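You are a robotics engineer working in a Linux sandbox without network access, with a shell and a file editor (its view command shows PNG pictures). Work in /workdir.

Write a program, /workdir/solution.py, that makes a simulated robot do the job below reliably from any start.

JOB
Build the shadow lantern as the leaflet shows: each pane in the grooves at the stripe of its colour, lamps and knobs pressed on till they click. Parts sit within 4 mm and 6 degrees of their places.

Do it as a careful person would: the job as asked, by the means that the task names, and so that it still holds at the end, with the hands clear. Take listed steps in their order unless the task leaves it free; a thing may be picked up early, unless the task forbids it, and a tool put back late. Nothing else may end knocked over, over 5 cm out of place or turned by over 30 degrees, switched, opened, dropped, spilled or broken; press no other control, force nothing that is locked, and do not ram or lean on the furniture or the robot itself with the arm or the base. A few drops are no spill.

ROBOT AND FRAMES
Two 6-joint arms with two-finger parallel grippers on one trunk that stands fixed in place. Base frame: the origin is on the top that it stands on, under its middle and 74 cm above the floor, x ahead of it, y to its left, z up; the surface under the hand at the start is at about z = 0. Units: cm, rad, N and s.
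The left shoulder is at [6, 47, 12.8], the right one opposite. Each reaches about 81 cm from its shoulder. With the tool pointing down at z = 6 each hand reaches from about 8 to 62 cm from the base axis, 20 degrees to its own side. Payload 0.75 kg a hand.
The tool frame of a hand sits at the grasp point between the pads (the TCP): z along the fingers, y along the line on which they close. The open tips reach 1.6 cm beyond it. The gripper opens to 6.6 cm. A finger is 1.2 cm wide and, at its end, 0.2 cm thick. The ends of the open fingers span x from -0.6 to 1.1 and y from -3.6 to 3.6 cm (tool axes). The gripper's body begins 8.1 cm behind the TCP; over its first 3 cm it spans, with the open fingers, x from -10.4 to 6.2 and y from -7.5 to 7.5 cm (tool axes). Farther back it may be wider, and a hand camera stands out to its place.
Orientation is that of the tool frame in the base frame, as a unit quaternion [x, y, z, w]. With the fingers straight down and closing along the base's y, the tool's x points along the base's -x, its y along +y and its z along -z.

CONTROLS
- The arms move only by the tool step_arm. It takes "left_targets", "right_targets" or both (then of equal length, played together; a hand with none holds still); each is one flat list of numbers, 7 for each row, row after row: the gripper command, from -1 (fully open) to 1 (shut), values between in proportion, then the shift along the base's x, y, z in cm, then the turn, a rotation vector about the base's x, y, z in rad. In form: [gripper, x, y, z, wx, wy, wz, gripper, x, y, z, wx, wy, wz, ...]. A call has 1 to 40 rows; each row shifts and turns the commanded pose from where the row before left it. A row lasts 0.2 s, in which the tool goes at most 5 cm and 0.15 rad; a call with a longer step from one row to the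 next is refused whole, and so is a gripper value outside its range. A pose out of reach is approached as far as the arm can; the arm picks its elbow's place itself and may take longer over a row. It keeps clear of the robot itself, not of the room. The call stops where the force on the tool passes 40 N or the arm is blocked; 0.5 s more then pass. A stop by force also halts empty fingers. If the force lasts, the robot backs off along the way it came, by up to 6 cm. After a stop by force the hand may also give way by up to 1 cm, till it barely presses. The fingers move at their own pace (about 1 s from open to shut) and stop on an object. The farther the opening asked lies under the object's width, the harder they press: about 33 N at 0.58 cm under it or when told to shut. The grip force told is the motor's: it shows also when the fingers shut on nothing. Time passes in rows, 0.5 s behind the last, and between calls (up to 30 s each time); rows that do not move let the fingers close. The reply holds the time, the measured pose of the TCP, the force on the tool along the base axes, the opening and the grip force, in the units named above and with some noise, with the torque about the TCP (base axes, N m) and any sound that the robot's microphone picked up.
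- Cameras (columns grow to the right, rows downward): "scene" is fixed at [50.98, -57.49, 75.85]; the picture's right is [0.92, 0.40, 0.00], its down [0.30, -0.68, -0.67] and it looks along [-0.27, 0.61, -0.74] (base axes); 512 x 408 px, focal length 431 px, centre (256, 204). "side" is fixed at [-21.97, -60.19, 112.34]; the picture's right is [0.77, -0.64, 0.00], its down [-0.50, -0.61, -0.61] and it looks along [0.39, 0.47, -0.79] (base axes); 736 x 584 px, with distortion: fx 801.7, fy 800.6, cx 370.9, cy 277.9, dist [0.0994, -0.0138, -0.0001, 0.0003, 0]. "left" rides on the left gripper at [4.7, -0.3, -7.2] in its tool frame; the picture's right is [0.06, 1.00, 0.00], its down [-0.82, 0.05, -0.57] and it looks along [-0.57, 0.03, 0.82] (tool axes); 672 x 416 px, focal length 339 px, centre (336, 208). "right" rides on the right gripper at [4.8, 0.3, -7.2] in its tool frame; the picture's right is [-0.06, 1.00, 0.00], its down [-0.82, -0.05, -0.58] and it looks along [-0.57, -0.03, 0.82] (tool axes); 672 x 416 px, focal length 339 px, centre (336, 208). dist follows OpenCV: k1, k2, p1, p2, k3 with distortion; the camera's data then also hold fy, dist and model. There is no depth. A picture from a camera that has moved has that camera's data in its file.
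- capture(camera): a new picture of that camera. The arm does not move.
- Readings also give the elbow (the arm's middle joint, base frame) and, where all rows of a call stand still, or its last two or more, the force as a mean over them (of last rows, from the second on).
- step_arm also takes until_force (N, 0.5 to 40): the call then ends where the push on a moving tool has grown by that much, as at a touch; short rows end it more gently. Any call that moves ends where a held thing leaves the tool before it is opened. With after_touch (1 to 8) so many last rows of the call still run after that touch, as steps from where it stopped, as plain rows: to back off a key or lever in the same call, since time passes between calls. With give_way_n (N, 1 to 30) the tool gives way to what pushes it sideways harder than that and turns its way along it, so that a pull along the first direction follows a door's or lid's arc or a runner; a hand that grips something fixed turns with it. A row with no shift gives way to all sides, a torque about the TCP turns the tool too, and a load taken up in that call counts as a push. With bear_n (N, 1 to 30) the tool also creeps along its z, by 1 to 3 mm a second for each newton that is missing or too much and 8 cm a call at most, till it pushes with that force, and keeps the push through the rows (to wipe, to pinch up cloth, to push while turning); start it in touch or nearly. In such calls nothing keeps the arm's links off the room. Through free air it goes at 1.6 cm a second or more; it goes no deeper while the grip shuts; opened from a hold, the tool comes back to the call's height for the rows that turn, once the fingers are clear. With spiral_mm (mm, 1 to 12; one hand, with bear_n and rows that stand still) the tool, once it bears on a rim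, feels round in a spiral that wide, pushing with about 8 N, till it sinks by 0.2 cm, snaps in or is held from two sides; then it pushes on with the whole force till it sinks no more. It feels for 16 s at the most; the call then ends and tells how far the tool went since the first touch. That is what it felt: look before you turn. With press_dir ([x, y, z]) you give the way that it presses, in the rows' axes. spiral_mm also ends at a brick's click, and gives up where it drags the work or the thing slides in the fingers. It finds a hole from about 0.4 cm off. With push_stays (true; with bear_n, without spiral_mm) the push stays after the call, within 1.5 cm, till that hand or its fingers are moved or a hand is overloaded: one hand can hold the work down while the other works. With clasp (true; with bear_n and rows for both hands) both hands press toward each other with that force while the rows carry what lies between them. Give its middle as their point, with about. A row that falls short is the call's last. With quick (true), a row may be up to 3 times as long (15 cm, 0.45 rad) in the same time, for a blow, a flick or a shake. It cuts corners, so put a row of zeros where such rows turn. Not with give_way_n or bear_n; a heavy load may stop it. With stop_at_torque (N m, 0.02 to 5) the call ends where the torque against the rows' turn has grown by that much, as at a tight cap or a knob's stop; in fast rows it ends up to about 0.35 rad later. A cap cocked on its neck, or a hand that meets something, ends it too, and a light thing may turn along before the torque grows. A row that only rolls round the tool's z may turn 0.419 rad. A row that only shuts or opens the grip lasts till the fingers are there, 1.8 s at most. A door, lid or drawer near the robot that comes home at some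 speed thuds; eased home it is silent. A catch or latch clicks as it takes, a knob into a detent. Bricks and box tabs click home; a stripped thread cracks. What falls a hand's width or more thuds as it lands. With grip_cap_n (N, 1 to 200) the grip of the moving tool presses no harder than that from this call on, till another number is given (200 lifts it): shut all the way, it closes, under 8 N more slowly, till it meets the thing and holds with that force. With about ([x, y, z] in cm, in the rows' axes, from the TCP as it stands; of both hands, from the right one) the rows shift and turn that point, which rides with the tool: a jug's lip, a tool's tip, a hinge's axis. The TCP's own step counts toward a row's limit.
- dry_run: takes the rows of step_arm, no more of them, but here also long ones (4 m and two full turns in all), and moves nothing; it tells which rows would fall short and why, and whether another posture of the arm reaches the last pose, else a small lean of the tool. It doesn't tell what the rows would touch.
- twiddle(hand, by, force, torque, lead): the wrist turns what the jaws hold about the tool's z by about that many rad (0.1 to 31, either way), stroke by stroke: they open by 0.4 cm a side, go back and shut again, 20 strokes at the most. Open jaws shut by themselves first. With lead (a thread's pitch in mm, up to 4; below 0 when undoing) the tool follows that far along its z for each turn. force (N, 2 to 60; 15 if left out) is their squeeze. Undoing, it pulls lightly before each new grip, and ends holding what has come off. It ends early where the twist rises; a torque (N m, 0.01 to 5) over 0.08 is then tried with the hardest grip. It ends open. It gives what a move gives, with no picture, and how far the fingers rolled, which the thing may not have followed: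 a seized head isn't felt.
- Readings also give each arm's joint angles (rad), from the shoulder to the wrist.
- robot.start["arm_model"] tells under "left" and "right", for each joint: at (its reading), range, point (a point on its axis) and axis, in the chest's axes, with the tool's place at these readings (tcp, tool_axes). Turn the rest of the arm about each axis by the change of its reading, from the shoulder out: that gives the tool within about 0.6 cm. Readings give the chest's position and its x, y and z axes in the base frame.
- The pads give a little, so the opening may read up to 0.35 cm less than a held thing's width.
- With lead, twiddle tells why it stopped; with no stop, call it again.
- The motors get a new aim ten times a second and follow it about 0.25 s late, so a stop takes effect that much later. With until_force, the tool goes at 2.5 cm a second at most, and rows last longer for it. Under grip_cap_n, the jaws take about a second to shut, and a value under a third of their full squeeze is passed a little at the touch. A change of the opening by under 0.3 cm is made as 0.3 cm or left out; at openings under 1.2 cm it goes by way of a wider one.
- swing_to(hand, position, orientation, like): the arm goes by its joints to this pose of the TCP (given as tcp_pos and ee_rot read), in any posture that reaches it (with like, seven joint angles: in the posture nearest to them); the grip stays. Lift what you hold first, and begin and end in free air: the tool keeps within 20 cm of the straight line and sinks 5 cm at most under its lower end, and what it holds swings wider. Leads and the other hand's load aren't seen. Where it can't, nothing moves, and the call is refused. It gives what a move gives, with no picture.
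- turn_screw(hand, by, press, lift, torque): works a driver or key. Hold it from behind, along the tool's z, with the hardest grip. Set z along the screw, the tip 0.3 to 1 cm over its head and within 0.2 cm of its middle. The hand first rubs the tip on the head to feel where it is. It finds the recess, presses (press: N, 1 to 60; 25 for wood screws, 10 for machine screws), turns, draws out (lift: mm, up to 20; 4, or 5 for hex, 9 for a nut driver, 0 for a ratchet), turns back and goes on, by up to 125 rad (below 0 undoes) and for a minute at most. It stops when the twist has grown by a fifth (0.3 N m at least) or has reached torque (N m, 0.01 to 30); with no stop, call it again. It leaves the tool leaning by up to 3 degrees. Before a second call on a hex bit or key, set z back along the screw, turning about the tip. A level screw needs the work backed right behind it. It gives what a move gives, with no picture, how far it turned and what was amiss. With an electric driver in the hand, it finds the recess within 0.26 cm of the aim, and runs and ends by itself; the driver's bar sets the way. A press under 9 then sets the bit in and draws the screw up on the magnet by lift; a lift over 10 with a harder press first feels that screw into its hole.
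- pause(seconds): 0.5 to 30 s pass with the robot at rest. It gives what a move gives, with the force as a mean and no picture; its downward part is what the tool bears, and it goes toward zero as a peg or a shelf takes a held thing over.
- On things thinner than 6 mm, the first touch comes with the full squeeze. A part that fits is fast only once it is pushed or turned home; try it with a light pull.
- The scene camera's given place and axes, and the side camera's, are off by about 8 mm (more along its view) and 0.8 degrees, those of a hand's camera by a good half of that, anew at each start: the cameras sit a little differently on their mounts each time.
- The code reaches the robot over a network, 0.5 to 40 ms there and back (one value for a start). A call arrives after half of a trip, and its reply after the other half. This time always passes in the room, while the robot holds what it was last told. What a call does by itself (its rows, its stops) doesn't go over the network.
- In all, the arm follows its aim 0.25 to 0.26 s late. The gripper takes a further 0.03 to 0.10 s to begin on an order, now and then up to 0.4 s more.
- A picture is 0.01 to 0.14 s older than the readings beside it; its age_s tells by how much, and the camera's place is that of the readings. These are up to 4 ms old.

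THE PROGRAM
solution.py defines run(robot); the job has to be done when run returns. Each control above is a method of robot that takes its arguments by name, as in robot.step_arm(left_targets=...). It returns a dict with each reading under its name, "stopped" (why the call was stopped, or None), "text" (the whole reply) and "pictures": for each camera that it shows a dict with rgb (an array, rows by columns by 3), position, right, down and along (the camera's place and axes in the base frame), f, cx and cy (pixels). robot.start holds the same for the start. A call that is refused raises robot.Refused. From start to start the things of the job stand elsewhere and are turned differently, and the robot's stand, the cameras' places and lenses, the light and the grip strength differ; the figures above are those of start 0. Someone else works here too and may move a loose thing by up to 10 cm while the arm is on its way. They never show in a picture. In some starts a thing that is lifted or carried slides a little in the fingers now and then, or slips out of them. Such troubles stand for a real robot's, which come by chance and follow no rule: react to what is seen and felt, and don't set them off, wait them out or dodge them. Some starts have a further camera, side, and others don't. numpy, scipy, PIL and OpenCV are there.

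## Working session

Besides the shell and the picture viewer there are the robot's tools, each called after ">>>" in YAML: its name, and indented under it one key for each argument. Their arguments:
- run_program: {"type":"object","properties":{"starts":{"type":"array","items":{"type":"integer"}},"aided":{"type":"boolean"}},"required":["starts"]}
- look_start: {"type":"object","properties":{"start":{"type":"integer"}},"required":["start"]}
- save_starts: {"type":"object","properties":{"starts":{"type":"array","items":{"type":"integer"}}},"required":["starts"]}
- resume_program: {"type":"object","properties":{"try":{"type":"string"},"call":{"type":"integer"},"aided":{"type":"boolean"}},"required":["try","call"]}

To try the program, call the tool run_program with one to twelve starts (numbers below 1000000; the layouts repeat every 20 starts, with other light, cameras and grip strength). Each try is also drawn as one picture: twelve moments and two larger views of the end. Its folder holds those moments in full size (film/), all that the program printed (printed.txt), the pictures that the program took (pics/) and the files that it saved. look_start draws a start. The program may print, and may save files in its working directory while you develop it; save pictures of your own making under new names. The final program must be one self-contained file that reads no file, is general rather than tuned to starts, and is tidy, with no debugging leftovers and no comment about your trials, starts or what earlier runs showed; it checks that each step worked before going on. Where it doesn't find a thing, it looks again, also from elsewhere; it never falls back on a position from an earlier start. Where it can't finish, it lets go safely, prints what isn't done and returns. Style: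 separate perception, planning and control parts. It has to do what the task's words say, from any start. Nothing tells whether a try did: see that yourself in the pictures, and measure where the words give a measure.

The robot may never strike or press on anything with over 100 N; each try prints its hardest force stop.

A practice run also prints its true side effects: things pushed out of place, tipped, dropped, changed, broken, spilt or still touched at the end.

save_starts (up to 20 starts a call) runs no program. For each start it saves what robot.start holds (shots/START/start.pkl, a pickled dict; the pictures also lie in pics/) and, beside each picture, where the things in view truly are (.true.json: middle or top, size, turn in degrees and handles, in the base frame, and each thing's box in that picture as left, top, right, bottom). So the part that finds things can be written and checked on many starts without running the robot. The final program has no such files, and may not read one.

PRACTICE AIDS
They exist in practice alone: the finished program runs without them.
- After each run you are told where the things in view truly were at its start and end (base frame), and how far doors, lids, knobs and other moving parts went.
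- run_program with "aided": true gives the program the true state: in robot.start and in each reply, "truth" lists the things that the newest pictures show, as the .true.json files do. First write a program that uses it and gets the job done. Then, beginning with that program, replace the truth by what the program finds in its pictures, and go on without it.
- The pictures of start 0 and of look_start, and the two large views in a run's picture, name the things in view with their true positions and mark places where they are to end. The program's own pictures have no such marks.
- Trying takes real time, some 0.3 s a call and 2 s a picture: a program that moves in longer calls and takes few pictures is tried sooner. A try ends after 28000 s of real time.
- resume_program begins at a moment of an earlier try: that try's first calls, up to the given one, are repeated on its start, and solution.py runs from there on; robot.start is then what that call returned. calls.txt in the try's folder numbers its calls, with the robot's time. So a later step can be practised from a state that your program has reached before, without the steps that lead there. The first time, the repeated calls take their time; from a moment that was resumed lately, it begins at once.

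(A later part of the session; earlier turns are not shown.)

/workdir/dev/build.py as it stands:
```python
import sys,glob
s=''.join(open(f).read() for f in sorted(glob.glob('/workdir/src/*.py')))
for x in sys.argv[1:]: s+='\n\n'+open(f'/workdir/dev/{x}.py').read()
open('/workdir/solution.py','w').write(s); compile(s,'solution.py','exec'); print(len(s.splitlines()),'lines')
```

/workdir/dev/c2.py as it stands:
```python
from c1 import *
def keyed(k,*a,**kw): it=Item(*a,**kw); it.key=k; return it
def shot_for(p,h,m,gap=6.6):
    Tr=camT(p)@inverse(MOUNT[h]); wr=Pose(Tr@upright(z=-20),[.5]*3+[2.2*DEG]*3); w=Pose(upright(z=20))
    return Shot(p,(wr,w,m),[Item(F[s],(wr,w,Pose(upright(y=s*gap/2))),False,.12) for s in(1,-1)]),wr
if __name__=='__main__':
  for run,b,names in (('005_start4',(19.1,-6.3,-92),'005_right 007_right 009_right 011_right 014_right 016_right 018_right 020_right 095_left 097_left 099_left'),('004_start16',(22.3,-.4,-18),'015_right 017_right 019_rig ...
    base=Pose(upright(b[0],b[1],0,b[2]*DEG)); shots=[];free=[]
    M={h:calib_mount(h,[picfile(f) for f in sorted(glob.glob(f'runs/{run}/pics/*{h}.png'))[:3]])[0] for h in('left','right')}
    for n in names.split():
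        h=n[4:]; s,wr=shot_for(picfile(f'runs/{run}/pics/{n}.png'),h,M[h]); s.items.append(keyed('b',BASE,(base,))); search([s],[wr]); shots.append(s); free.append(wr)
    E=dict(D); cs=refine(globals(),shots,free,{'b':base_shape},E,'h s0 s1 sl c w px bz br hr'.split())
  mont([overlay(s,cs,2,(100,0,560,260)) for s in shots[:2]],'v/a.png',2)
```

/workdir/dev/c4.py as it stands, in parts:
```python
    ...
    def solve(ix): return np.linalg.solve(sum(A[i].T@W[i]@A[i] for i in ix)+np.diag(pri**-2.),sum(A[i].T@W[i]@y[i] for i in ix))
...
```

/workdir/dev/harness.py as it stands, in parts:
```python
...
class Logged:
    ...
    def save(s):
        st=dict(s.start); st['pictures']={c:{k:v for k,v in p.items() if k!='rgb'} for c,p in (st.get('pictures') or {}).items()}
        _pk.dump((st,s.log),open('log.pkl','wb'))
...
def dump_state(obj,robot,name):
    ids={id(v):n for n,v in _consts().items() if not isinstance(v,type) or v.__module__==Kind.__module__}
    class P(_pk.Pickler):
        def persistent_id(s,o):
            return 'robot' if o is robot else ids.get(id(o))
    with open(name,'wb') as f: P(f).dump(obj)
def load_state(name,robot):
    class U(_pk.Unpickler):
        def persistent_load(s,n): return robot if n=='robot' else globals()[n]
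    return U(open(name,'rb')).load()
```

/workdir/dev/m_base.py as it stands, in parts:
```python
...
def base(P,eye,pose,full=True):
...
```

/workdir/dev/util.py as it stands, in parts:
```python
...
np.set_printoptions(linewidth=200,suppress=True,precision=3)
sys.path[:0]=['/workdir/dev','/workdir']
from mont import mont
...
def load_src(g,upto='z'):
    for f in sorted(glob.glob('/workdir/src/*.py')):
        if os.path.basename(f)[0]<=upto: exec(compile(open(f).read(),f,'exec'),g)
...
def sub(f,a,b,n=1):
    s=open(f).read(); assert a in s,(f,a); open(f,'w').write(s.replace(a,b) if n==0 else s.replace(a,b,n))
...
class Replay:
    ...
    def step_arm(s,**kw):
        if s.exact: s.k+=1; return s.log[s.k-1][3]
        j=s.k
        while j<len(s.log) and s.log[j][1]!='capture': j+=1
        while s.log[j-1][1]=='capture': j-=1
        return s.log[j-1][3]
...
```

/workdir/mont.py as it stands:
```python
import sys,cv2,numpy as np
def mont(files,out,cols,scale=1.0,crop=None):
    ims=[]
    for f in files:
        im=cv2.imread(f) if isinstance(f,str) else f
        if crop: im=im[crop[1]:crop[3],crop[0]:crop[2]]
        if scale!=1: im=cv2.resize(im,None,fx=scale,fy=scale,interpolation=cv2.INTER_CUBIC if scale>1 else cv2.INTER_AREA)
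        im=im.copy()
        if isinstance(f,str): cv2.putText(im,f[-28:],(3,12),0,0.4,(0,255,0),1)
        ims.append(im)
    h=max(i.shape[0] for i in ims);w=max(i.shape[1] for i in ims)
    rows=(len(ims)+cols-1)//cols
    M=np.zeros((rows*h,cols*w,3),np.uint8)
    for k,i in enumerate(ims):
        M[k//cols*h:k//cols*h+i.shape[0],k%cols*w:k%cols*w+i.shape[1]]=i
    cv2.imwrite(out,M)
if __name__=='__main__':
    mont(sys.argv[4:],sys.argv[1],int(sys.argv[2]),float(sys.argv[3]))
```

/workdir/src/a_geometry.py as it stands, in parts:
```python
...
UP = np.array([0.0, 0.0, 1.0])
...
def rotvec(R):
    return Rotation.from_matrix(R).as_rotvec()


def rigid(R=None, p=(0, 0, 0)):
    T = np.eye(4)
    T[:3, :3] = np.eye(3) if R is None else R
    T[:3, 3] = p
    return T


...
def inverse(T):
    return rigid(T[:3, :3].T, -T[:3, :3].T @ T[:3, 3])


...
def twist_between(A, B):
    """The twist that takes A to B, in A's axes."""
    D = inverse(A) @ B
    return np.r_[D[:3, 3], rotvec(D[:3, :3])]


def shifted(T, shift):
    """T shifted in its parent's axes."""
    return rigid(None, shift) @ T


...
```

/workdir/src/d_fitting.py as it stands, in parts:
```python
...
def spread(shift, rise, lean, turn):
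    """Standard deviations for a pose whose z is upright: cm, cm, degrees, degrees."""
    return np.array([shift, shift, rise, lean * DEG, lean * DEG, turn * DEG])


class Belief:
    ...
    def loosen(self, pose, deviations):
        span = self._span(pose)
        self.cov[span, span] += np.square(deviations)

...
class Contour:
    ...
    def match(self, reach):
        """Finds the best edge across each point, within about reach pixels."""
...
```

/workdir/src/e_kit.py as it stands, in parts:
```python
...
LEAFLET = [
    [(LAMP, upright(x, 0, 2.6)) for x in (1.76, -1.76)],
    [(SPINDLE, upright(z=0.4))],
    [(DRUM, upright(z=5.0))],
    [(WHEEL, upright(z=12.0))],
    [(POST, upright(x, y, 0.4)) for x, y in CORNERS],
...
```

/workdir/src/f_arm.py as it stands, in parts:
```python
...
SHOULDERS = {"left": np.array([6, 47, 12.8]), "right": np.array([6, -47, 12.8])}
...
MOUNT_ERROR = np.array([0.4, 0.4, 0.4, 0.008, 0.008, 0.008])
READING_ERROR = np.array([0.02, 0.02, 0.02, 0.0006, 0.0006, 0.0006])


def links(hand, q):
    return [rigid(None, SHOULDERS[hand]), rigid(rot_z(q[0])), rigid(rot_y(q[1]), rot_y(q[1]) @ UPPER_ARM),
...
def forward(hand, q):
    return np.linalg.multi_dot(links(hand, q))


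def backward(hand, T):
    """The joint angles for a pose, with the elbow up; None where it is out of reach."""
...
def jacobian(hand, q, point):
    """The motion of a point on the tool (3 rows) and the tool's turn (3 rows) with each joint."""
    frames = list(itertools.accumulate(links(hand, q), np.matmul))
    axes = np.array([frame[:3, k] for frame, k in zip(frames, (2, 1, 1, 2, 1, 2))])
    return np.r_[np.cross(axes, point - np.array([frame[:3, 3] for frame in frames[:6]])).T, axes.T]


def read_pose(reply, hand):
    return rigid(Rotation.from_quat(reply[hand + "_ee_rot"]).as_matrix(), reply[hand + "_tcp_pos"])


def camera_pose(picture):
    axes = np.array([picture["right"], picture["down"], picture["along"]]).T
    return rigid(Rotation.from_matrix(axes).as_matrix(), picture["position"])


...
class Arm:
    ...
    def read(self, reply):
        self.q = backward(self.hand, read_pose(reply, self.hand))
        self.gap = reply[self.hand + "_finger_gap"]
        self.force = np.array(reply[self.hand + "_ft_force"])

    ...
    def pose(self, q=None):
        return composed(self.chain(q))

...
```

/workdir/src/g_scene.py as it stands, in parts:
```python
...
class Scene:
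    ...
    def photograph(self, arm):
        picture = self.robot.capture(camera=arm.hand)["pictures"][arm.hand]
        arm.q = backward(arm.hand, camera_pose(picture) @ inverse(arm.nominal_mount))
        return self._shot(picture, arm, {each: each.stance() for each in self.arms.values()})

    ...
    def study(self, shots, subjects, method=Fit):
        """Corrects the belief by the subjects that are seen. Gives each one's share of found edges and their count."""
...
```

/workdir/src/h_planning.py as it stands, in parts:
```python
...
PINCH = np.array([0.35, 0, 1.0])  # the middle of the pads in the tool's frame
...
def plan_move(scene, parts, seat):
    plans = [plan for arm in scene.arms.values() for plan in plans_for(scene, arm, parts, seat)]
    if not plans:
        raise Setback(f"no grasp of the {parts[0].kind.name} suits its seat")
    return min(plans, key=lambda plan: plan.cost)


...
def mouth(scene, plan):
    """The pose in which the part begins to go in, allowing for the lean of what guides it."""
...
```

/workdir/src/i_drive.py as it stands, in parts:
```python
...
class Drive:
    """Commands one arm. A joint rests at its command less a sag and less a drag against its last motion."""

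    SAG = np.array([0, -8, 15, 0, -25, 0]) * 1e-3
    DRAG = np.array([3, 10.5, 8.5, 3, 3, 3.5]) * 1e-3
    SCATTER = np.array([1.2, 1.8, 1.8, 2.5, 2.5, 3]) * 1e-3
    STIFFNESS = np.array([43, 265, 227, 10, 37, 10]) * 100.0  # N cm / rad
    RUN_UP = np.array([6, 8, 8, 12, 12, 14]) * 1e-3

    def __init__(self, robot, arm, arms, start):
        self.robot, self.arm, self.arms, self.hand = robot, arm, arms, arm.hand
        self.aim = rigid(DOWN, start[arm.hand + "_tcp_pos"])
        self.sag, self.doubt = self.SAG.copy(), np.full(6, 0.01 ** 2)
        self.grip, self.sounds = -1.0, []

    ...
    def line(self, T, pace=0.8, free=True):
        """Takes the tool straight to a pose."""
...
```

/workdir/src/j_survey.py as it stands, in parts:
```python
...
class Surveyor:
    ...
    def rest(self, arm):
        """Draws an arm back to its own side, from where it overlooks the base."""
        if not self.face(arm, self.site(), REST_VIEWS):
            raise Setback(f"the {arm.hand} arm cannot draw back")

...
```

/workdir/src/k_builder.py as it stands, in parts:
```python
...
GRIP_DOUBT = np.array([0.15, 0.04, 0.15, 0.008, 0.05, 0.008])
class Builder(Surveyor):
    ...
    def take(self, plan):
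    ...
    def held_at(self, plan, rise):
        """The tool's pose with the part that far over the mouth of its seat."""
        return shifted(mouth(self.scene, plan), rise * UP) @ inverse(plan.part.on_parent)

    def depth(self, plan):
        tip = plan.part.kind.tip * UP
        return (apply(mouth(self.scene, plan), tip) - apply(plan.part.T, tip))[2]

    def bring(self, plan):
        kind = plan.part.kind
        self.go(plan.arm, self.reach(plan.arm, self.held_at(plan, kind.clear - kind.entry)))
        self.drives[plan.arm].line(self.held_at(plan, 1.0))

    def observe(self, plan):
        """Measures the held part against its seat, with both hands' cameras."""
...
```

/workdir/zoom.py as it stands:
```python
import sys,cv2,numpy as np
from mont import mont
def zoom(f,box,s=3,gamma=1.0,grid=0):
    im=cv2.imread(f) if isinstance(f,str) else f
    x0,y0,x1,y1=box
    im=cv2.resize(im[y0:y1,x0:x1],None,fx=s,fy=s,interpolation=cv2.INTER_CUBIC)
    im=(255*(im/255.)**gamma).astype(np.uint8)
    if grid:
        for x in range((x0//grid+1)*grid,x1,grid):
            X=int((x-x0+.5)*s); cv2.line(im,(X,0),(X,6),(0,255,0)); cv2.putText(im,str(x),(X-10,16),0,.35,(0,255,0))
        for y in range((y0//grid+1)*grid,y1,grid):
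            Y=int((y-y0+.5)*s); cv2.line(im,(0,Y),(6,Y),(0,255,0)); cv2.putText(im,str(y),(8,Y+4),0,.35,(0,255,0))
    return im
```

View /workdir/v/a.png

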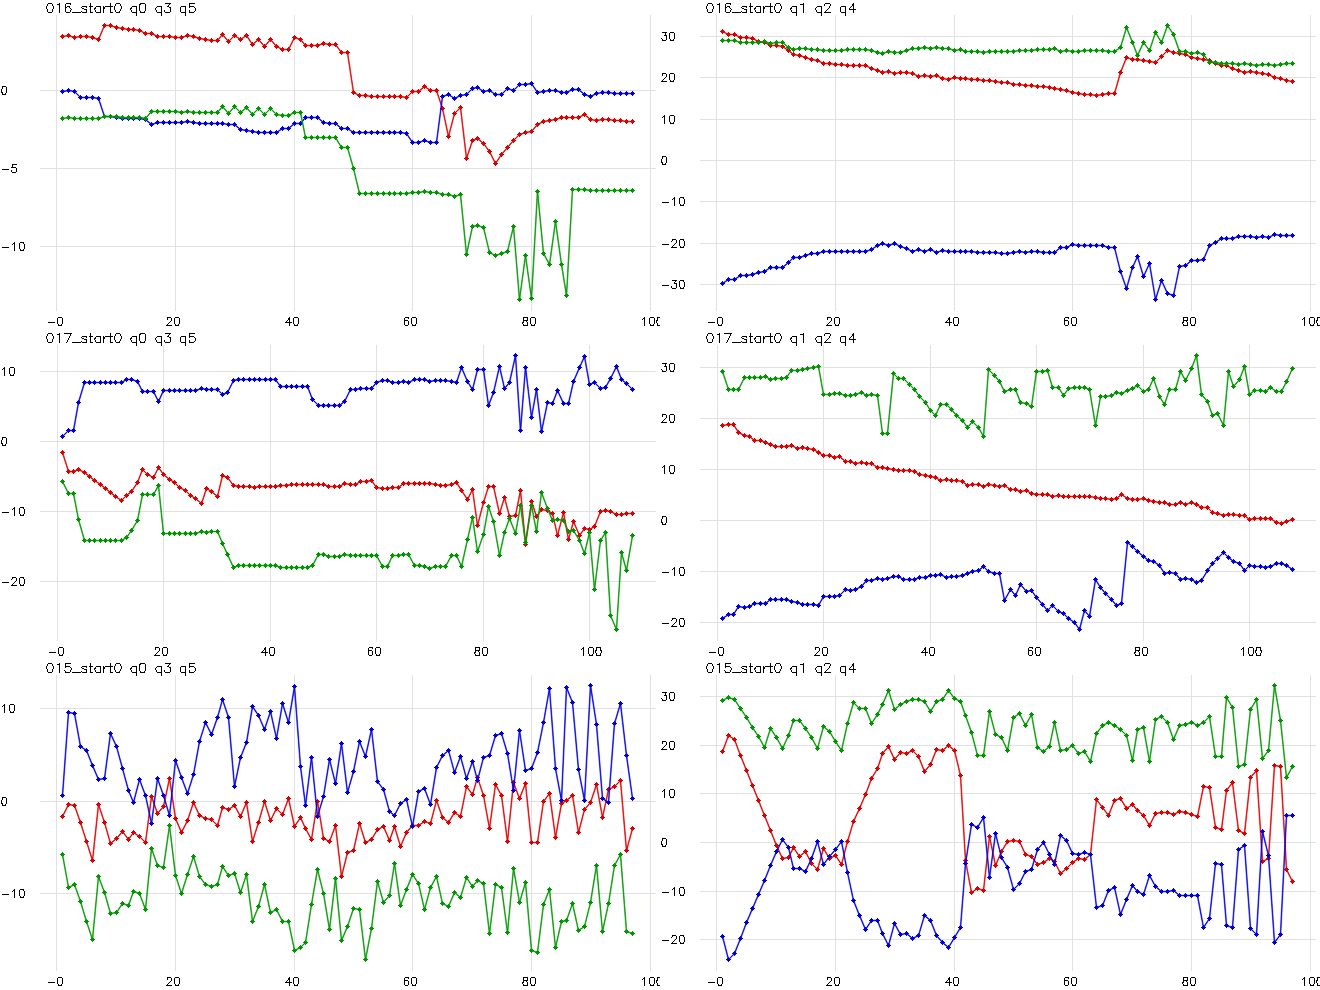

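```bash
cd /workdir; python3 - <<'E'
import sys; sys.path[:0]=['/workdir/dev']
from util import sub
sub('src/f_arm.py','''def camera_pose(picture):''','''def read_joints(reply, hand):
    """The joint angles that best suit both their own rounded readings and the tool's pose."""
    q = np.delete(reply[hand + "_joint angles"], 2) * MIRROR[hand]
    read, nominal = read_pose(reply, hand), forward(hand, q)
    miss = np.r_[read[:3, 3] - nominal[:3, 3], rotvec(read[:3, :3] @ nominal[:3, :3].T)] / POSE_NOISE
    slope = jacobian(hand, q, nominal[:3, 3]) / POSE_NOISE[:, None]
    return q + np.linalg.solve(slope.T @ slope + np.eye(6) / JOINT_NOISE ** 2, slope.T @ miss)


def camera_pose(picture):''')
sub('src/f_arm.py','''READING_ERROR = np.array([0.02, 0.02, 0.02, 0.0006, 0.0006, 0.0006])
''','''READING_ERROR = np.array([0.02, 0.02, 0.02, 0.0006, 0.0006, 0.0006])
POSE_NOISE, JOINT_NOISE = np.repeat([0.01, 0.001], 3), 0.00055
MIRROR = {"left": np.array([-1, 1, 1, -1, 1, -1]), "right": np.ones(6)}
''')
sub('src/f_arm.py',"self.q = backward(self.hand, read_pose(reply, self.hand))","self.q = read_joints(reply, self.hand)")
sub('src/i_drive.py',"[43, 265, 227, 10, 37, 10]","[100, 265, 290, 55, 110, 20]")
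E
cat > /tmp/k8.py <<'E'
import sys; sys.path[:0]=['/workdir/dev','/workdir']
from util import *; load_src(globals())
st,log=pickle.load(open('/workdir/runs/013_start0/log.pkl','rb'))
# camera pose in pictures against the readings beside them
for h in SHOULDERS:
    M=inverse(read_pose(st,h))@camera_pose(st['pictures'][h])
    for n,name,kw,rep in log:
        if name=='capture' and kw['camera']==h:
            p=rep['pictures'][h]; a=backward(h,camera_pose(p)@inverse(M)); prev=[e for e in log if e[0]==n-1][0][3] if n>1 else st
            print(h,n,(1000*(a-read_joints(prev,h))).round(1) if h+'_ee_rot' in prev else '',p['position'],p['right'],[k for k in rep if k!='truth'][:5])
E
python3 /tmp/k8.py
```

```text
left 14 [-0.4 -0.8  2.1  1.8 -2.3 -3.1] [18.69  8.86 10.95] [ 0.691  0.722 -0.019] ['stopped', 'text', 'taken', 'pictures']
left 95 [-0.1 -0.4  2.   2.1 -2.  -3.7] [18.67  8.84 11.  ] [ 0.692  0.721 -0.022] ['stopped', 'text', 'taken', 'pictures']
left 110 [ 2.3  0.3  1.1 -3.8  3.6  4.7] [26.63 15.01 10.92] [ 0.99   0.135 -0.038] ['stopped', 'text', 'taken', 'pictures']
left 183 [ 2.1  0.7  1.  -3.8  3.7  4.6] [26.68 15.01 11.04] [ 0.99   0.136 -0.036] ['stopped', 'text', 'taken', 'pictures']
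left 198 [-0.3 -0.6  1.4  1.4 -1.9 -2.1] [14.66 12.2  10.81] [ 0.709  0.705 -0.025] ['stopped', 'text', 'taken', 'pictures']
left 200 [-0.6  3.  -3.1 -0.1  0.1 -0.5] [ 9.49 -8.01 18.85] [-0.206  0.978 -0.028] ['stopped', 'text', 'taken', 'pictures']
left 203 [ 1.5  1.3  0.2 -2.5  2.7  2.5] [27.39 21.32 12.09] [ 0.982  0.183 -0.044] ['stopped', 'text', 'taken', 'pictures']
left 283 [ 0.2 -0.1  0.6  0.6 -1.7 -1.5] [10.14  6.01 10.87] [ 0.459  0.888 -0.025] ['stopped', 'text', 'taken', 'pictures']Traceback (most recent call last):
  File "/tmp/k8.py", line 6, in <module>
    M=inverse(read_pose(st,h))@camera_pose(st['pictures'][h])
                                           ~~~~~~~~~~~~~~^^^
KeyError: 'right'
```

```bash
cd /workdir; cat >> dev/harness.py <<'E'
def extra(rep):
    import re
    return [l for l in rep['text'].split('\n') if not re.match(r'(left|right)(_| joints allow)|clock|chest',l)]
def tr(robot,name,at=None):
    c=[t for t in robot.truth if name in t['name']]
    if at is not None: c=sorted(c,key=lambda t:np.linalg.norm(np.array(t['centre'])-at))[:1]
    return [(t['centre'],t['foot_top_z'],t['yaw'],t['tilt']) for t in c]
def experiment(body):
    def run(robot):
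        robot=Logged(robot); t=_time.time(); so=_sys.stdout; _sys.stdout=open('out.txt','w',buffering=1)
        try: body(robot)
        except Exception: print(_tb.format_exc())
        _sys.stdout=so; print('time',_time.time()-t); robot.save()
    return run
E
cat > dev/x_exp.py <<'E'
@experiment
def run(robot):
    job=load_state('/workdir/runs/009_start0/s0.pkl',robot); job.__class__=Builder; sc=job.scene
    kind,seat=max(LEAFLET[4],key=lambda s:np.linalg.norm((sc.base.T@s[1])[:3,3]-SHOULDERS['left']))
    for a in sc.arms.values(): job.rest(a)
    plan=plan_move(sc,[t for t in sc.things if t.kind is kind and t.parent is not sc.base],seat); arm=plan.arm; d=job.drives[arm]; part=plan.part
    print(arm.hand,plan.pinch)
    job.take(plan); job.bring(plan); job.observe(plan); print('  ',robot.n,near(robot,part))
    dump_state((job,plan),robot,f's{robot.n}.pkl')
    def off(): return 10*twist_between(mouth(sc,plan),part.T)*(1,1,1,100,100,100)
    for o in [(0,0),(.15,0),(0,.2),(-.2,-.2),(.3,-.1)]:
        T=shifted(job.held_at(plan,0.3),(*o,0)); d.line(T,0.4); d.line(T,0.3); print('hover',robot.n,o,off().round(1))
        t0=robot.last['clock']
        rep=robot.step_arm(**{arm.hand+'_targets':[d.grip,0,0,0,0,0,0]*2},bear_n=8,spiral_mm=4,press_dir=[0,0,-1])
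        for a in sc.arms.values(): a.read(rep)
        print('  spiral',round(rep['clock']-t0,1),off().round(1),arm.force,rep['stopped'],extra(rep)); print('  ',tr(robot,'base'),tr(robot,'post',part.middle))
        d.aim=forward(arm.hand,arm.q+d.sag); d.doubt+=.02**2
        d.line(shifted(arm.pose(),(job.depth(plan)+1.0)*UP),0.5)
        sc.belief.loosen(sc.base.pose,spread(.15,0,0,1)); sc.belief.loosen(part.pose,GRIP_DOUBT*.5)
        b=sc.base.T
        for a in sc.arms.values(): print('  ',[np.round(v,2) for v in sc.study([sc.photograph(a)],[part,sc.base],search).values()],end='')
        print('base moved',twist_between(b,sc.base.T),'grip',twist_between(rigid(None,PINCH),part.pose.T))
E
python3 dev/build.py harness x_exp
```

```text
1681 lines
```

>>> resume_program:
  try: "009_start0"
  call: 30
  aided: true

```text
start 0: the program ran to its end; ended at 155 s after 19 calls; force stops 0; side effects: lan post1 is still touched; picture: runs/018_start0/film.png
truly, at the start (base frame, cm): lantern base middle [31.1, -4.4, 1.9], turned 171.0 degrees; bamboo spindle middle [37.0, -34.5, 7.2], turned -90.0 degrees; picture drum middle [28.0, -34.5, 3.9], turned -90.0 degrees; vane wheel middle [19.0, -33.5, 1.7], turned -90.0 degrees; lantern post middle [39.5, 25.0, 8.2], turned -90.0 degrees; lantern post middle [39.5, 20.0, 8.2], turned -90.0 degrees; lantern post middle [39.5, 15.0, 8.2], turned -90.0 degrees; lantern post middle [39.5, 10.0, 8.2], turned -90.0 degrees; red lantern pane middle [24.9, -23.0, 6.1], turned -90.0 degrees; yellow lantern pane middle [29.9, -23.0, 6.1], turned -90.0 degrees; red lantern pane middle [34.9, -23.0, 6.1], turned -90.0 degrees; yellow lantern pane middle [39.9, -23.0, 6.1], turned -90.0 degrees; lantern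 top frame middle [24.5, 12.8, 1.6], turned -90.0 degrees; little lamp middle [18.0, -19.0, 1.8], turned -90.0 degrees; little lamp middle [18.0, -23.5, 1.8], turned -90.0 degrees; gold knob middle [18.5, 26.0, 1.7], turned -90.0 degrees
truly, at the end (base frame, cm): lantern base middle [31.1, -4.4, 1.9], turned 171.0 degrees; bamboo spindle middle [37.0, -34.5, 7.2], turned -90.0 degrees; picture drum middle [28.0, -34.5, 3.9], turned -90.0 degrees; vane wheel middle [19.0, -33.5, 1.7], turned -90.0 degrees; lantern post middle [35.2, -10.2, 10.4], turned -99.0 degrees; lantern post middle [39.5, 20.0, 8.2], turned -90.0 degrees; lantern post middle [39.5, 15.0, 8.2], turned -90.0 degrees; lantern post middle [39.5, 10.0, 8.2], turned -90.0 degrees; red lantern pane middle [24.9, -23.0, 6.1], turned -90.0 degrees; yellow lantern pane middle [29.9, -23.0, 6.1], turned -90.0 degrees; red lantern pane middle [34.9, -23.0, 6.1], turned -90.0 degrees; yellow lantern pane middle [39.9, -23.0, 6.1], turned -90.0 degrees; lantern top frame middle [24.5, 12.8, 1.6], turned -90.0 degrees; little lamp middle [18.0, -19.0, 1.8], turned -90.0 degrees; little lamp middle [18.0, -23.5, 1.8], turned -90.0 degrees; gold knob middle [18.5, 26.0, 1.7], turned -90.0 degrees
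time 56.08721709251404
```

```bash
cd /workdir; cat runs/018_start0/out.txt
```

```text
left [[-0.766  0.     0.643  0.   ]
 [ 0.     1.     0.     0.   ]
 [-0.643  0.    -0.766 11.2  ]
 [ 0.     0.     0.     1.   ]]
  before grasp 0.93 105 [39.358 25.315  8.13 ]
  grasp error [-0.042  0.083 -0.01  -0.002 -0.001 -0.   ]
  gap 1.7 error [-0.042  0.075 -0.008 -0.002 -0.001  0.002]
  look left [[0.87, 109.0], [0.0, 0.0]] doubt 0.174 grip [-0.084  0.008  0.152  0.007  0.039 -0.009] off [-0.424 -0.111  0.05  -0.018  0.046  0.006]
  look right [[0.96, 125.0], [0.84, 401.0]] doubt 0.062 grip [-0.054  0.005  0.104  0.005  0.004 -0.008] off [-0.025 -0.082  0.098 -0.012  0.011  0.006]
  look right [[0.96, 214.0], [0.92, 216.0]] doubt 0.040 grip [-0.055  0.003  0.105  0.009  0.003 -0.005] off [ 0.05  -0.009  0.17  -0.01   0.008  0.001]
  look right [[0.95, 124.0], [0.83, 369.0]] doubt 0.027 grip [-0.055  0.003  0.105  0.009  0.002 -0.005] off [ 0.091 -0.002  0.207 -0.009  0.006 -0.   ]
Traceback (most recent call last):
  File "solution.py", line 1654, in run
    try: body(robot)
         ~~~~^^^^^^^
  File "solution.py", line 1667, in run
    job.take(plan); job.bring(plan); job.observe(plan); print('  ',robot.n,near(robot,part))
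                                                                           ^^^^
NameError: name 'near' is not defined
```

```bash
cd /workdir; sed -i "s/print('  ',robot.n,near(robot,part))/print('  ',robot.n,tr(robot,'post',part.middle),part.middle)/" dev/x_exp.py; python3 dev/build.py harness x_exp
```

```text
1681 lines
```

>>> resume_program:
  try: "009_start0"
  call: 30
  aided: true

```text
start 0: the program ran to its end; ended at 245 s after 48 calls; force stops 0; side effects: lan post1 is still touched; picture: runs/019_start0/film.png
truly, at the start (base frame, cm): lantern base middle [31.1, -4.4, 1.9], turned 171.0 degrees; bamboo spindle middle [37.0, -34.5, 7.2], turned -90.0 degrees; picture drum middle [28.0, -34.5, 3.9], turned -90.0 degrees; vane wheel middle [19.0, -33.5, 1.7], turned -90.0 degrees; lantern post middle [39.5, 25.0, 8.2], turned -90.0 degrees; lantern post middle [39.5, 20.0, 8.2], turned -90.0 degrees; lantern post middle [39.5, 15.0, 8.2], turned -90.0 degrees; lantern post middle [39.5, 10.0, 8.2], turned -90.0 degrees; red lantern pane middle [24.9, -23.0, 6.1], turned -90.0 degrees; yellow lantern pane middle [29.9, -23.0, 6.1], turned -90.0 degrees; red lantern pane middle [34.9, -23.0, 6.1], turned -90.0 degrees; yellow lantern pane middle [39.9, -23.0, 6.1], turned -90.0 degrees; lantern top frame middle [24.5, 12.8, 1.6], turned -90.0 degrees; little lamp middle [18.0, -19.0, 1.8], turned -90.0 degrees; little lamp middle [18.0, -23.5, 1.8], turned -90.0 degrees; gold knob middle [18.5, 26.0, 1.7], turned -90.0 degrees
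truly, at the end (base frame, cm): lantern base middle [31.1, -4.5, 1.9], turned 171.0 degrees; bamboo spindle middle [37.0, -34.5, 7.2], turned -90.0 degrees; picture drum middle [28.0, -34.5, 3.9], turned -90.0 degrees; vane wheel middle [19.0, -33.5, 1.7], turned -90.0 degrees; lantern post middle [35.2, -9.9, 8.3], turned -99.0 degrees; lantern post middle [39.5, 20.0, 8.2], turned -90.0 degrees; lantern post middle [39.5, 15.0, 8.2], turned -90.0 degrees; lantern post middle [39.5, 10.0, 8.2], turned -90.0 degrees; red lantern pane middle [24.9, -23.0, 6.1], turned -90.0 degrees; yellow lantern pane middle [29.9, -23.0, 6.1], turned -90.0 degrees; red lantern pane middle [34.9, -23.0, 6.1], turned -90.0 degrees; yellow lantern pane middle [39.9, -23.0, 6.1], turned -90.0 degrees; lantern top frame middle [24.5, 12.8, 1.6], turned -90.0 degrees; little lamp middle [18.0, -19.0, 1.8], turned -90.0 degrees; little lamp middle [18.0, -23.5, 1.8], turned -90.0 degrees; gold knob middle [18.5, 26.0, 1.7], turned -90.0 degrees
time 207.67177057266235
```

```bash
cd /workdir; cat runs/019_start0/out.txt
```

```text
left [[-0.766  0.     0.643  0.   ]
 [ 0.     1.     0.     0.   ]
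 [-0.643  0.    -0.766 11.2  ]
 [ 0.     0.     0.     1.   ]]
  before grasp 0.93 108 [39.362 25.315  8.133]
  grasp error [ 0.022 -0.017 -0.046 -0.002  0.003 -0.002]
  gap 1.7 error [ 0.006 -0.026 -0.064 -0.001  0.003 -0.003]
  look left [[0.89, 110.0], [0.0, 0.0]] doubt 0.173 grip [-0.149  0.006  0.247 -0.     0.034  0.001] off [-0.254  0.104  0.06  -0.008  0.04   0.003]
  look right [[0.91, 126.0], [0.83, 371.0]] doubt 0.067 grip [-0.117  0.003  0.202 -0.002  0.001  0.002] off [ 0.016  0.123  0.085 -0.002  0.009  0.004]
  look right [[0.95, 215.0], [0.92, 211.0]] doubt 0.041 grip [-0.117  0.001  0.202  0.001  0.001  0.005] off [ 0.065  0.141  0.137 -0.002  0.006  0.   ]
  look right [[0.99, 213.0], [0.93, 438.0]] doubt 0.028 grip [-0.118  0.002  0.203  0.001 -0.     0.004] off [0.106 0.141 0.165 0.    0.004 0.001]
   18 [([35.3, -10.2, 10.2], [2.8, 17.7], -99.0, 0)] [ 35.252 -10.084  10.196]
hover 20 (0, 0) [-0.2 -0.5  2.4 -3.7  1.2  2.9]
  spiral 5.3 [  6.8   2.4 -16.5  18.2 -30.9   6.6] [-0.9  1.1 -0.9] stopped in row 2 (left hand): it sank and bears again, or is held from two sides; the commanded pose is now the measured one ['the left tool went since the first touch: [-0.08, -0.21, -1.68]', 'stopped in row 2 (left hand): it sank and bears again, or is held from two sides; the commanded pose is now the measured one']
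   [([31.1, -4.4, 1.9], [0.0, 3.8], 171.0, 0)] [([35.2, -10.2, 8.1], [0.6, 15.6], -99.0, 2)]
   [array([  0.84, 111.  ]), array([0., 0.])]   [array([  0.99, 214.  ]), array([  0.93, 438.  ])]base moved [ 0.038  0.031 -0.002 -0.     0.     0.002] grip [-0.106  0.005  0.188  0.009  0.056 -0.002]
hover 26 (0.15, 0) [ 0.6  0.9  1.7 -3.3 -1.3  3.8]
  spiral 5.9 [  3.9   1.1 -16.5   8.9 -37.2   9.7] [ 1.1 -1.2  0.8] stopped in row 2 (left hand): it sank and bears again, or is held from two sides; the commanded pose is now the measured one ['the left tool went since the first touch: [-0.18, 0.07, -1.71]', 'stopped in row 2 (left hand): it sank and bears again, or is held from two sides; the commanded pose is now the measured one']
   [([31.1, -4.4, 1.9], [0.0, 3.8], 171.0, 0)] [([35.1, -10.1, 8.1], [0.6, 15.5], -98.0, 0)]
   [array([  0.89, 105.  ]), array([0., 0.])]   [array([  1., 211.]), array([  0.94, 429.  ])]base moved [-0.056 -0.034  0.004  0.     0.    -0.002] grip [-0.141  0.004  0.188  0.01   0.093 -0.003]
hover 32 (0, 0.2) [-1.5 -0.6  3.3 -1.9 -1.2  2.7]
  spiral 19.4 [  4.1   0.9 -17.6  11.8 -39.7  22.1] [-2.2  1.5  7.7] None ['the left tool went since the first touch: [0.0, 0.03, -0.14]']
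   [([31.1, -4.4, 1.9], [0.0, 3.8], 171.0, 0)] [([35.2, -10.0, 8.1], [0.6, 15.5], -98.0, 0)]
   [array([  0.8, 107. ]), array([0., 0.])]   [array([  0.98, 197.  ]), array([  0.95, 424.  ])]base moved [ 0.017 -0.003  0.006 -0.    -0.     0.   ] grip [-0.212  0.007  0.093  0.001  0.072  0.002]
hover 38 (-0.2, -0.2) [ 1.9 -1.5  5.  -1.3 -1.9  3.5]
  spiral 17.8 [  7.8   2.5  -0.7   7.7 -35.2  29.8] [ 1.4 -1.1 12. ] None ['the left tool went since the first touch: [0.04, -0.13, -0.2]']
   [([31.1, -4.4, 1.9], [0.0, 3.8], 171.0, 0)] [([35.3, -10.4, 9.9], [2.4, 17.3], -97.0, 0)]
   [array([  0.79, 108.  ]), array([0., 0.])]   [array([  0.96, 206.  ]), array([  0.93, 424.  ])]base moved [ 0.     0.015  0.001 -0.    -0.     0.001] grip [-0.216  0.003  0.061  0.     0.093 -0.002]
hover 44 (0.3, -0.1) [ -0.4   0.2  -5.7 -10.7  13.1  -0.8]
  spiral 18.5 [  5.6   1.9 -19.5  -3.3 -19.9   6.6] [-4.6  6.   7.3] None ['the left tool went since the first touch: [0.05, -0.18, -0.12]']
   [([31.1, -4.5, 1.9], [0.0, 3.8], 171.0, 0)] [([35.3, -10.3, 8.1], [0.6, 15.6], -99.0, 2)]
   [array([  0.77, 108.  ]), array([0., 0.])]   [array([  0.95, 189.  ]), array([  0.93, 426.  ])]base moved [ 0.042  0.065  0.002 -0.    -0.     0.008] grip [-0.175  0.002  0.023 -0.005  0.05   0.004]
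```

```bash
cd /workdir; cat > /tmp/z1.py <<'E'
import sys; sys.path[:0]=['/workdir/dev','/workdir']
from util import *
P='runs/013_start0/pics/'
ims=[zoom(P+'155_left.png',(275,65,375,175),5,.7),zoom(P+'172_left.png',(320,95,420,205),5,.7),zoom(P+'251_left.png',(310,80,410,190),5,.7),
 zoom(P+'058_right.png',(270,60,400,203),3.85,.9),zoom(P+'170_right.png',(255,55,385,198),3.85,.9),zoom(P+'058_right.png',(385,30,450,101),7.7,1.2)]
mont(ims,'v/a.png',3)
E
python3 /tmp/z1.py; python3 - <<'E'
import json,glob
for f in glob.glob('/workdir/shots/0/pics/*scene*.true.json'):
    j=json.load(open(f)); 
    for t in (j if isinstance(j,list) else j.get('things',j)): print({k:t[k] for k in t if k in('name','size','foot_top_z')})
E
```

```text
{'name': 'lantern base', 'size': [14.0, 14.0, 3.8], 'foot_top_z': [0.0, 3.8]}
{'name': 'bamboo spindle', 'size': [1.2, 1.2, 12.9], 'foot_top_z': [0.7, 13.6]}
{'name': 'picture drum', 'size': [5.8, 5.8, 7.0], 'foot_top_z': [0.4, 7.4]}
{'name': 'vane wheel', 'size': [5.6, 5.3, 1.0], 'foot_top_z': [1.2, 2.2]}
{'name': 'lantern post', 'size': [1.8, 1.8, 14.9], 'foot_top_z': [0.7, 15.6]}
{'name': 'lantern post', 'size': [1.8, 1.8, 14.9], 'foot_top_z': [0.7, 15.6]}
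{'name': 'lantern post', 'size': [1.8, 1.8, 14.9], 'foot_top_z': [0.7, 15.6]}
{'name': 'lantern post', 'size': [1.8, 1.8, 14.9], 'foot_top_z': [0.7, 15.6]}
{'name': 'red lantern pane', 'size': [8.7, 0.3, 10.7], 'foot_top_z': [0.7, 11.4]}
{'name': 'yellow lantern pane', 'size': [8.7, 0.3, 10.7], 'foot_top_z': [0.7, 11.4]}
{'name': 'red lantern pane', 'size': [8.7, 0.3, 10.7], 'foot_top_z': [0.7, 11.4]}
{'name': 'yellow lantern pane', 'size': [8.7, 0.3, 10.7], 'foot_top_z': [0.7, 11.4]}
{'name': 'lantern top frame', 'size': [12.2, 12.2, 0.8], 'foot_top_z': [1.2, 2.0]}
{'name': 'little lamp', 'size': [1.4, 1.4, 2.8], 'foot_top_z': [0.4, 3.2]}
{'name': 'little lamp', 'size': [1.4, 1.4, 2.8], 'foot_top_z': [0.4, 3.2]}
{'name': 'gold knob', 'size': [1.7, 1.7, 2.5], 'foot_top_z': [0.4, 2.9]}
```

View /workdir/v/a.png

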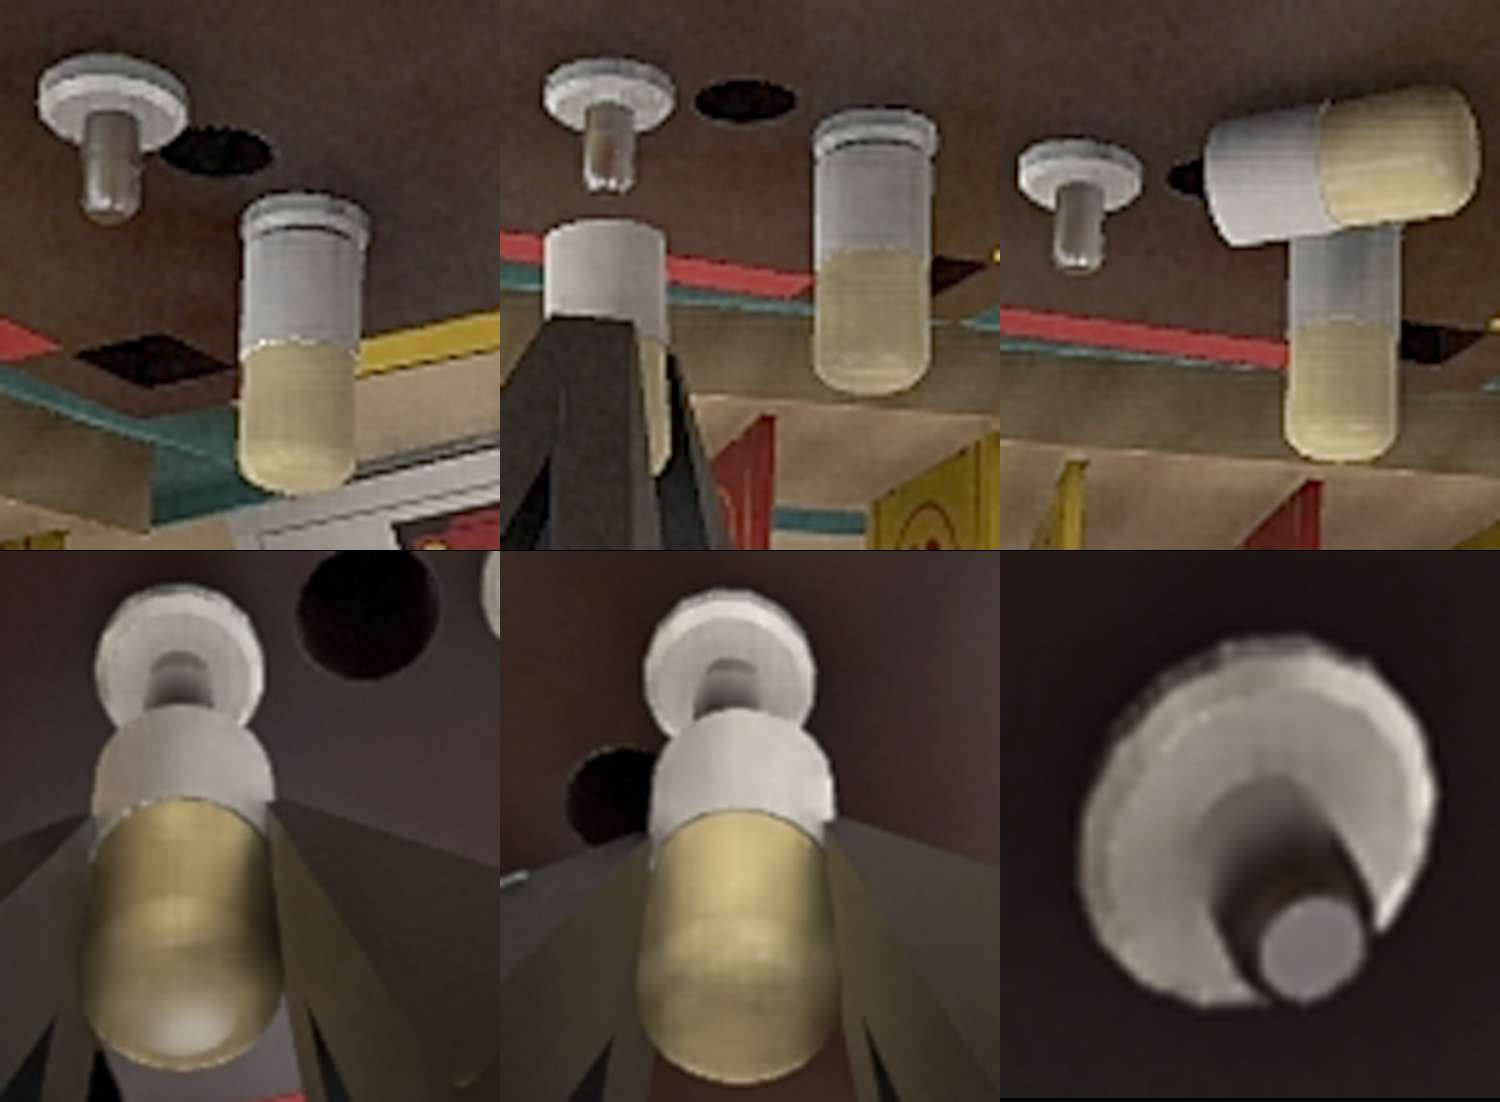

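```bash
cd /workdir; cat dev/meas.py dev/m1.py | head -130
```

```text
"""dev: parametric multi-view edge fitting"""
import numpy as np, cv2, json, glob, pickle
from scipy.spatial.transform import Rotation as Rot
from scipy.optimize import least_squares
def rz(d): return Rot.from_euler('z',d,degrees=True).as_matrix()
class Cam:
    def __init__(s,f):
        s.name=f; j=json.load(open(f[:-4]+'.json')); s.bgr=cv2.imread(f); s.img=s.bgr[...,::-1].astype(np.float32)
        R=np.array([j['right'],j['down'],j['along']]).T; u,_,v=np.linalg.svd(R); s.R0=u@v; s.p0=np.array(j['position']); s.f=j['f']; s.c=np.array([j['cx']-.5,j['cy']-.5])
        s.d=np.zeros(6)
        s.hand='left' if 'left' in f[-12:] else 'right'
    def pose(s,d=None):
        d=s.d if d is None else d
        return Rot.from_rotvec(d[3:]).as_matrix()@s.R0, s.p0+d[:3]
    def proj(s,X,d=None):
        R,p=s.pose(d); Y=(np.asarray(X,float)-p)@R
        return Y[...,:2]/Y[...,2:]*s.f+s.c
    def ray(s,uv):
        R,p=s.pose(); v=R@np.array([*((np.array(uv)-s.c)/s.f),1]); return p,v/np.linalg.norm(v)
    def onz(s,uv,z):
        p,v=s.ray(uv); return p+v*(z-p[2])/v[2]
    def fingers(s):
        g=cv2.GaussianBlur(s.img,(0,0),1.5); m=((g.max(2)<85)&(g.max(2)-g.min(2)<22)).astype(np.uint8)
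        m[:115]=0; m[:,255:430]=0
        m=cv2.morphologyEx(m,cv2.MORPH_OPEN,np.ones((5,5)))
        n,l=cv2.connectedComponents(m); keep=set(l[260:,2])|set(l[260:,-3]); keep.discard(0)
        return cv2.dilate(np.isin(l,list(keep)).astype(np.uint8),np.ones((9,9)))
def seg(a,b,n=12,m=0.08):
    t=np.linspace(m,1-m,n)[:,None]; a=np.array(a,float);b=np.array(b,float)
    return a+t*(b-a),np.tile((b-a)/np.linalg.norm(b-a),(n,1))
def rect(x0,x1,y0,y1,z,n=10):
    c=[(x0,y0,z),(x1,y0,z),(x1,y1,z),(x0,y1,z)]
    return [seg(c[i],c[(i+1)%4],n) for i in range(4)]
def circ(x,y,z,r,n=24,a0=0,a1=2*np.pi):
    a=a0+(a1-a0)*(np.arange(n)+.5)/n
    return [(np.c_[x+r*np.cos(a),y+r*np.sin(a),np.full(n,z)],np.c_[-np.sin(a),np.cos(a),0*a])]
def sil(x,y,z0,z1,r,eye,n=6,r1=None):
    v=np.array([eye[0]-x,eye[1]-y]); D=np.linalg.norm(v); a=np.arctan2(v[1],v[0]); b=np.arccos(min(r/D,.999)); r1=r if r1 is None else r1
    return [seg((x+r*np.cos(t),y+r*np.sin(t),z0),(x+r1*np.cos(t),y+r1*np.sin(t),z1),n) for t in(a+b,a-b)]
def arc(x,y,z,r,eye,near,n=12,cut=0.15):
    v=np.array([eye[0]-x,eye[1]-y]); D=np.linalg.norm(v); a=np.arctan2(v[1],v[0]); b=np.arccos(min(r/D,.999))
    return circ(x,y,z,r,n,a-b+cut,a+b-cut) if near else circ(x,y,z,r,n,a+b+cut,a+2*np.pi-b-cut)
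def cat(L): return np.vstack([l[0] for l in L]),np.vstack([l[1] for l in L])
def search(cam,X,T,L,mask=None,thr=3):
    u=cam.proj(X); t=cam.proj(X+T*.01)-u; t/=np.linalg.norm(t,axis=1)[:,None]+1e-12; n=np.c_[-t[:,1],t[:,0]]
    s=np.arange(-L-1,L+1.01,.5); P=0
    for k in(-1,0,1):
        q=(u[:,None]+s[None,:,None]*n[:,None]+k*t[:,None]).astype(np.float32)
        P=P+cv2.remap(cam.img,q[...,0],q[...,1],cv2.INTER_CUBIC)/3
    G=np.linalg.norm(P[:,3:]-P[:,:-3],axis=2)/1.5; sm=(s[3:]+s[:-3])/2
    i=np.argmax((G*np.exp(-.5*(sm/L)**2))[:,1:-1]*((G[:,1:-1]>=G[:,2:])&(G[:,1:-1]>=G[:,:-2])),1)+1; r=np.arange(len(u))
    a,b,c=G[r,i-1],G[r,i],G[r,i+1]; off=sm[i]+.5*np.clip(.5*(a-c)/np.minimum(a-2*b+c,-1e-6),-1,1)
    H,W=cam.img.shape[:2]
    ok=(b>thr)&(u[:,0]>3)&(u[:,0]<W-4)&(u[:,1]>3)&(u[:,1]<H-4)
    if mask is not None: ok&=mask[np.clip(u[:,1],0,H-1).astype(int),np.clip(u[:,0],0,W-1).astype(int)]==0
    return u+off[:,None]*n,n,ok
def fit(cams,model,P,free,Ls=(4,3,2,2),camsig=(1,.1),verbose=True,fixcam=False):
    """model(P,eye,k)->(X,T) world"""
    masks=[c.fingers() for c in cams]
    for L in Ls:
        eyes=[c.pose()[1] for c in cams]
        M=[search(c,*model(P,eyes[k],k),L,masks[k]) for k,c in enumerate(cams)]
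        nf=len(free)
        def res(x):
            Q=dict(P); Q.update(zip(free,x[:nf])); out=[]
            for k,c in enumerate(cams):
                d=c.d if fixcam else x[nf+6*k:nf+6*k+6]; q,n,ok=M[k]
                out.append((((c.proj(model(Q,eyes[k],k)[0],d)-q)*n).sum(1))[ok])
                if not fixcam: out.append(.3*d/np.repeat(camsig,3))
            return np.concatenate(out)
        x0=np.r_[[P[f] for f in free],[] if fixcam else np.concatenate([c.d for c in cams])]
        r=least_squares(res,x0,loss='cauchy',f_scale=max(.4,L/6),max_nfev=15,x_scale='jac')
        P.update(zip(free,r.x[:nf]))
        if not fixcam:
            for k,c in enumerate(cams): c.d=r.x[nf+6*k:nf+6*k+6]
    if verbose:
        C=np.linalg.pinv(r.jac.T@r.jac); print('med res',np.median(abs(r.fun)).round(3),{f:f'{P[f]:.3f}±{.3*np.sqrt(C[i,i]):.3f}' for i,f in enumerate(free)})
    return P
def draw(cam,X,s=2,box=None,gamma=.7):
    im=cv2.resize(cam.bgr,None,fx=s,fy=s,interpolation=cv2.INTER_CUBIC); im=(255*(im/255.)**gamma).astype(np.uint8)
    for u in cam.proj(X):
        if abs(u).max()<2000: cv2.circle(im,(int((u[0]+.5)*s*8-4),int((u[1]+.5)*s*8-4)),8,(0,255,0),-1,cv2.LINE_AA,3)
    if box is not None: im=im[box[1]*s:box[3]*s,box[0]*s:box[2]*s]
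    return im
def coarse(cam,X,T,rng=45,blur=2):
    """rotate camera to best oriented-edge match"""
    g=cv2.GaussianBlur(cam.img,(0,0),blur); gx=cv2.Sobel(g,cv2.CV_32F,1,0); gy=cv2.Sobel(g,cv2.CV_32F,0,1)
    m=cam.fingers(); gx[m>0]=0; gy[m>0]=0
    best=None; R,p=cam.pose(); d0=cam.d.copy()
    H,W=m.shape
    for roll in np.radians([-6,-3,0,3,6]):
      for sc in (-.05,0,.05):
        d=d0.copy(); d[3:]=(Rot.from_rotvec(R[:,2]*roll)*Rot.from_rotvec(d0[3:])).as_rotvec(); d[:3]+=sc*(X.mean(0)-p)
        u=cam.proj(X,d); t=cam.proj(X+T*.01,d)-u; t/=np.linalg.norm(t,axis=1)[:,None]+1e-12; n=np.c_[-t[:,1],t[:,0]]
        sh=np.stack(np.meshgrid(np.arange(-rng,rng+1,3),np.arange(-rng,rng+1,3)),-1).reshape(-1,2)
        q=(u[None]+sh[:,None]).astype(np.float32)
        a=cv2.remap(gx,q[...,0],q[...,1],cv2.INTER_NEAREST); b=cv2.remap(gy,q[...,0],q[...,1],cv2.INTER_NEAREST)
        S=np.sqrt(np.linalg.norm(a*n[None,:,:1]+b*n[None,:,1:],axis=2)).sum(1)-np.sqrt(np.linalg.norm(a*t[None,:,:1]+b*t[None,:,1:],axis=2)).sum(1); i=S.argmax()
        if best is None or S[i]>best[0]: best=(S[i],d,u+sh[i])
    _,d,u=best; ok=(u[:,0]>0)&(u[:,0]<W)&(u[:,1]>0)&(u[:,1]<H)
    r=least_squares(lambda e:np.r_[(cam.proj(X[ok],e)-u[ok]).ravel(),(e[:3]-d[:3])*30],d); cam.d=r.x
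from c2 import *
BU={'base':base_shape,'lamp':lamp_shape,'wheel':wheel_shape,'drum':drum_shape,'spindle':spindle_shape,'post':post_shape,'red':lambda D:pane_shape(RED,D),'yellow':lambda D:pane_shape(YELLOW,D),'frame':frame_shape,'knob':knob_shape,
'rack':lambda D:block_shape(D['rx'],D['ry'],D['rz']),'qrack':lambda D:block_shape(D['qx'],D['qy'],D['qz']),'block':lambda D:block_shape(D['bw'],D['bw'],D['bh'])}
def world(E):
    S={k:b(E) for k,b in BU.items()}; W=[]; free=[]
    def add(k,x,y,z,yaw=0,sp=None):
        p=Pose(upright(x,y,z,yaw*DEG),sp if sp is not None else (0,)*6); W.append(keyed(k,S[k],(p,)))
        if sp is not None: free.append(p)
    add('base',19.1,-6.3,0,-92,spread(.04,0,0,.4))
    add('lamp',18,-19,.4);add('lamp',18,-23.5,.4);add('wheel',19,-33.5,1.2);add('drum',28,-34.5,.4);add('spindle',37,-34.5,.7,0,spread(.02,0,.3,0))
    for y in(10,15,20,25): add('post',39.5,y,.7,0,spread(.02,0,.3,.3))
    for x,k in zip((25,30,35,40),('red','yellow')*2): add(k,x,-23,.7,0,[.05,.03,0,0,1.5*DEG,.003])
    add('frame',24.5,12.8,1.2,0,spread(.03,.1,0,0)); add('knob',18.5,26,.4)
    for x,y in((24.5,26),(18.5,21.5),(24.5,21.5)): add('knob',x,y,.4,0,spread(.5,0,0,0))
    add('rack',32.5,-23,0);add('qrack',39.5,17.5,0);add('block',37,-34.5,0)
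    return W,free
if __name__=='__main__':
    run='005_start4'; E=dict(D); W,wf=world(E)
    M={h:calib_mount(h,[picfile(f) for f in sorted(glob.glob(f'runs/{run}/pics/*{h}.png'))[:3]])[0] for h in('left','right')}
    shots=[];free=[];ims=[]
    for n in '040_right 042_right 046_right 048_right 052_right 055_right 059_right 061_right 064_right 069_left 073_left 075_left 078_left 081_left 083_left 085_left 088_left 091_left'.split():
        h=n[4:]; s,wr=shot_for(picfile(f'runs/{run}/pics/{n}.png'),h,M[h]); s.items+=W; f=search([s],[wr]); shots.append(s); free.append(wr); print(n,f.share(),twist_between(wr.mean,wr.T)); ims.append(overlay(s,f,1))
    pickle.dump([w.T for w in free],open('dev/m1.pkl','wb'))
    mont(ims[:9],'v/a.png',3);mont(ims[9:],'v/b.png',3)
```

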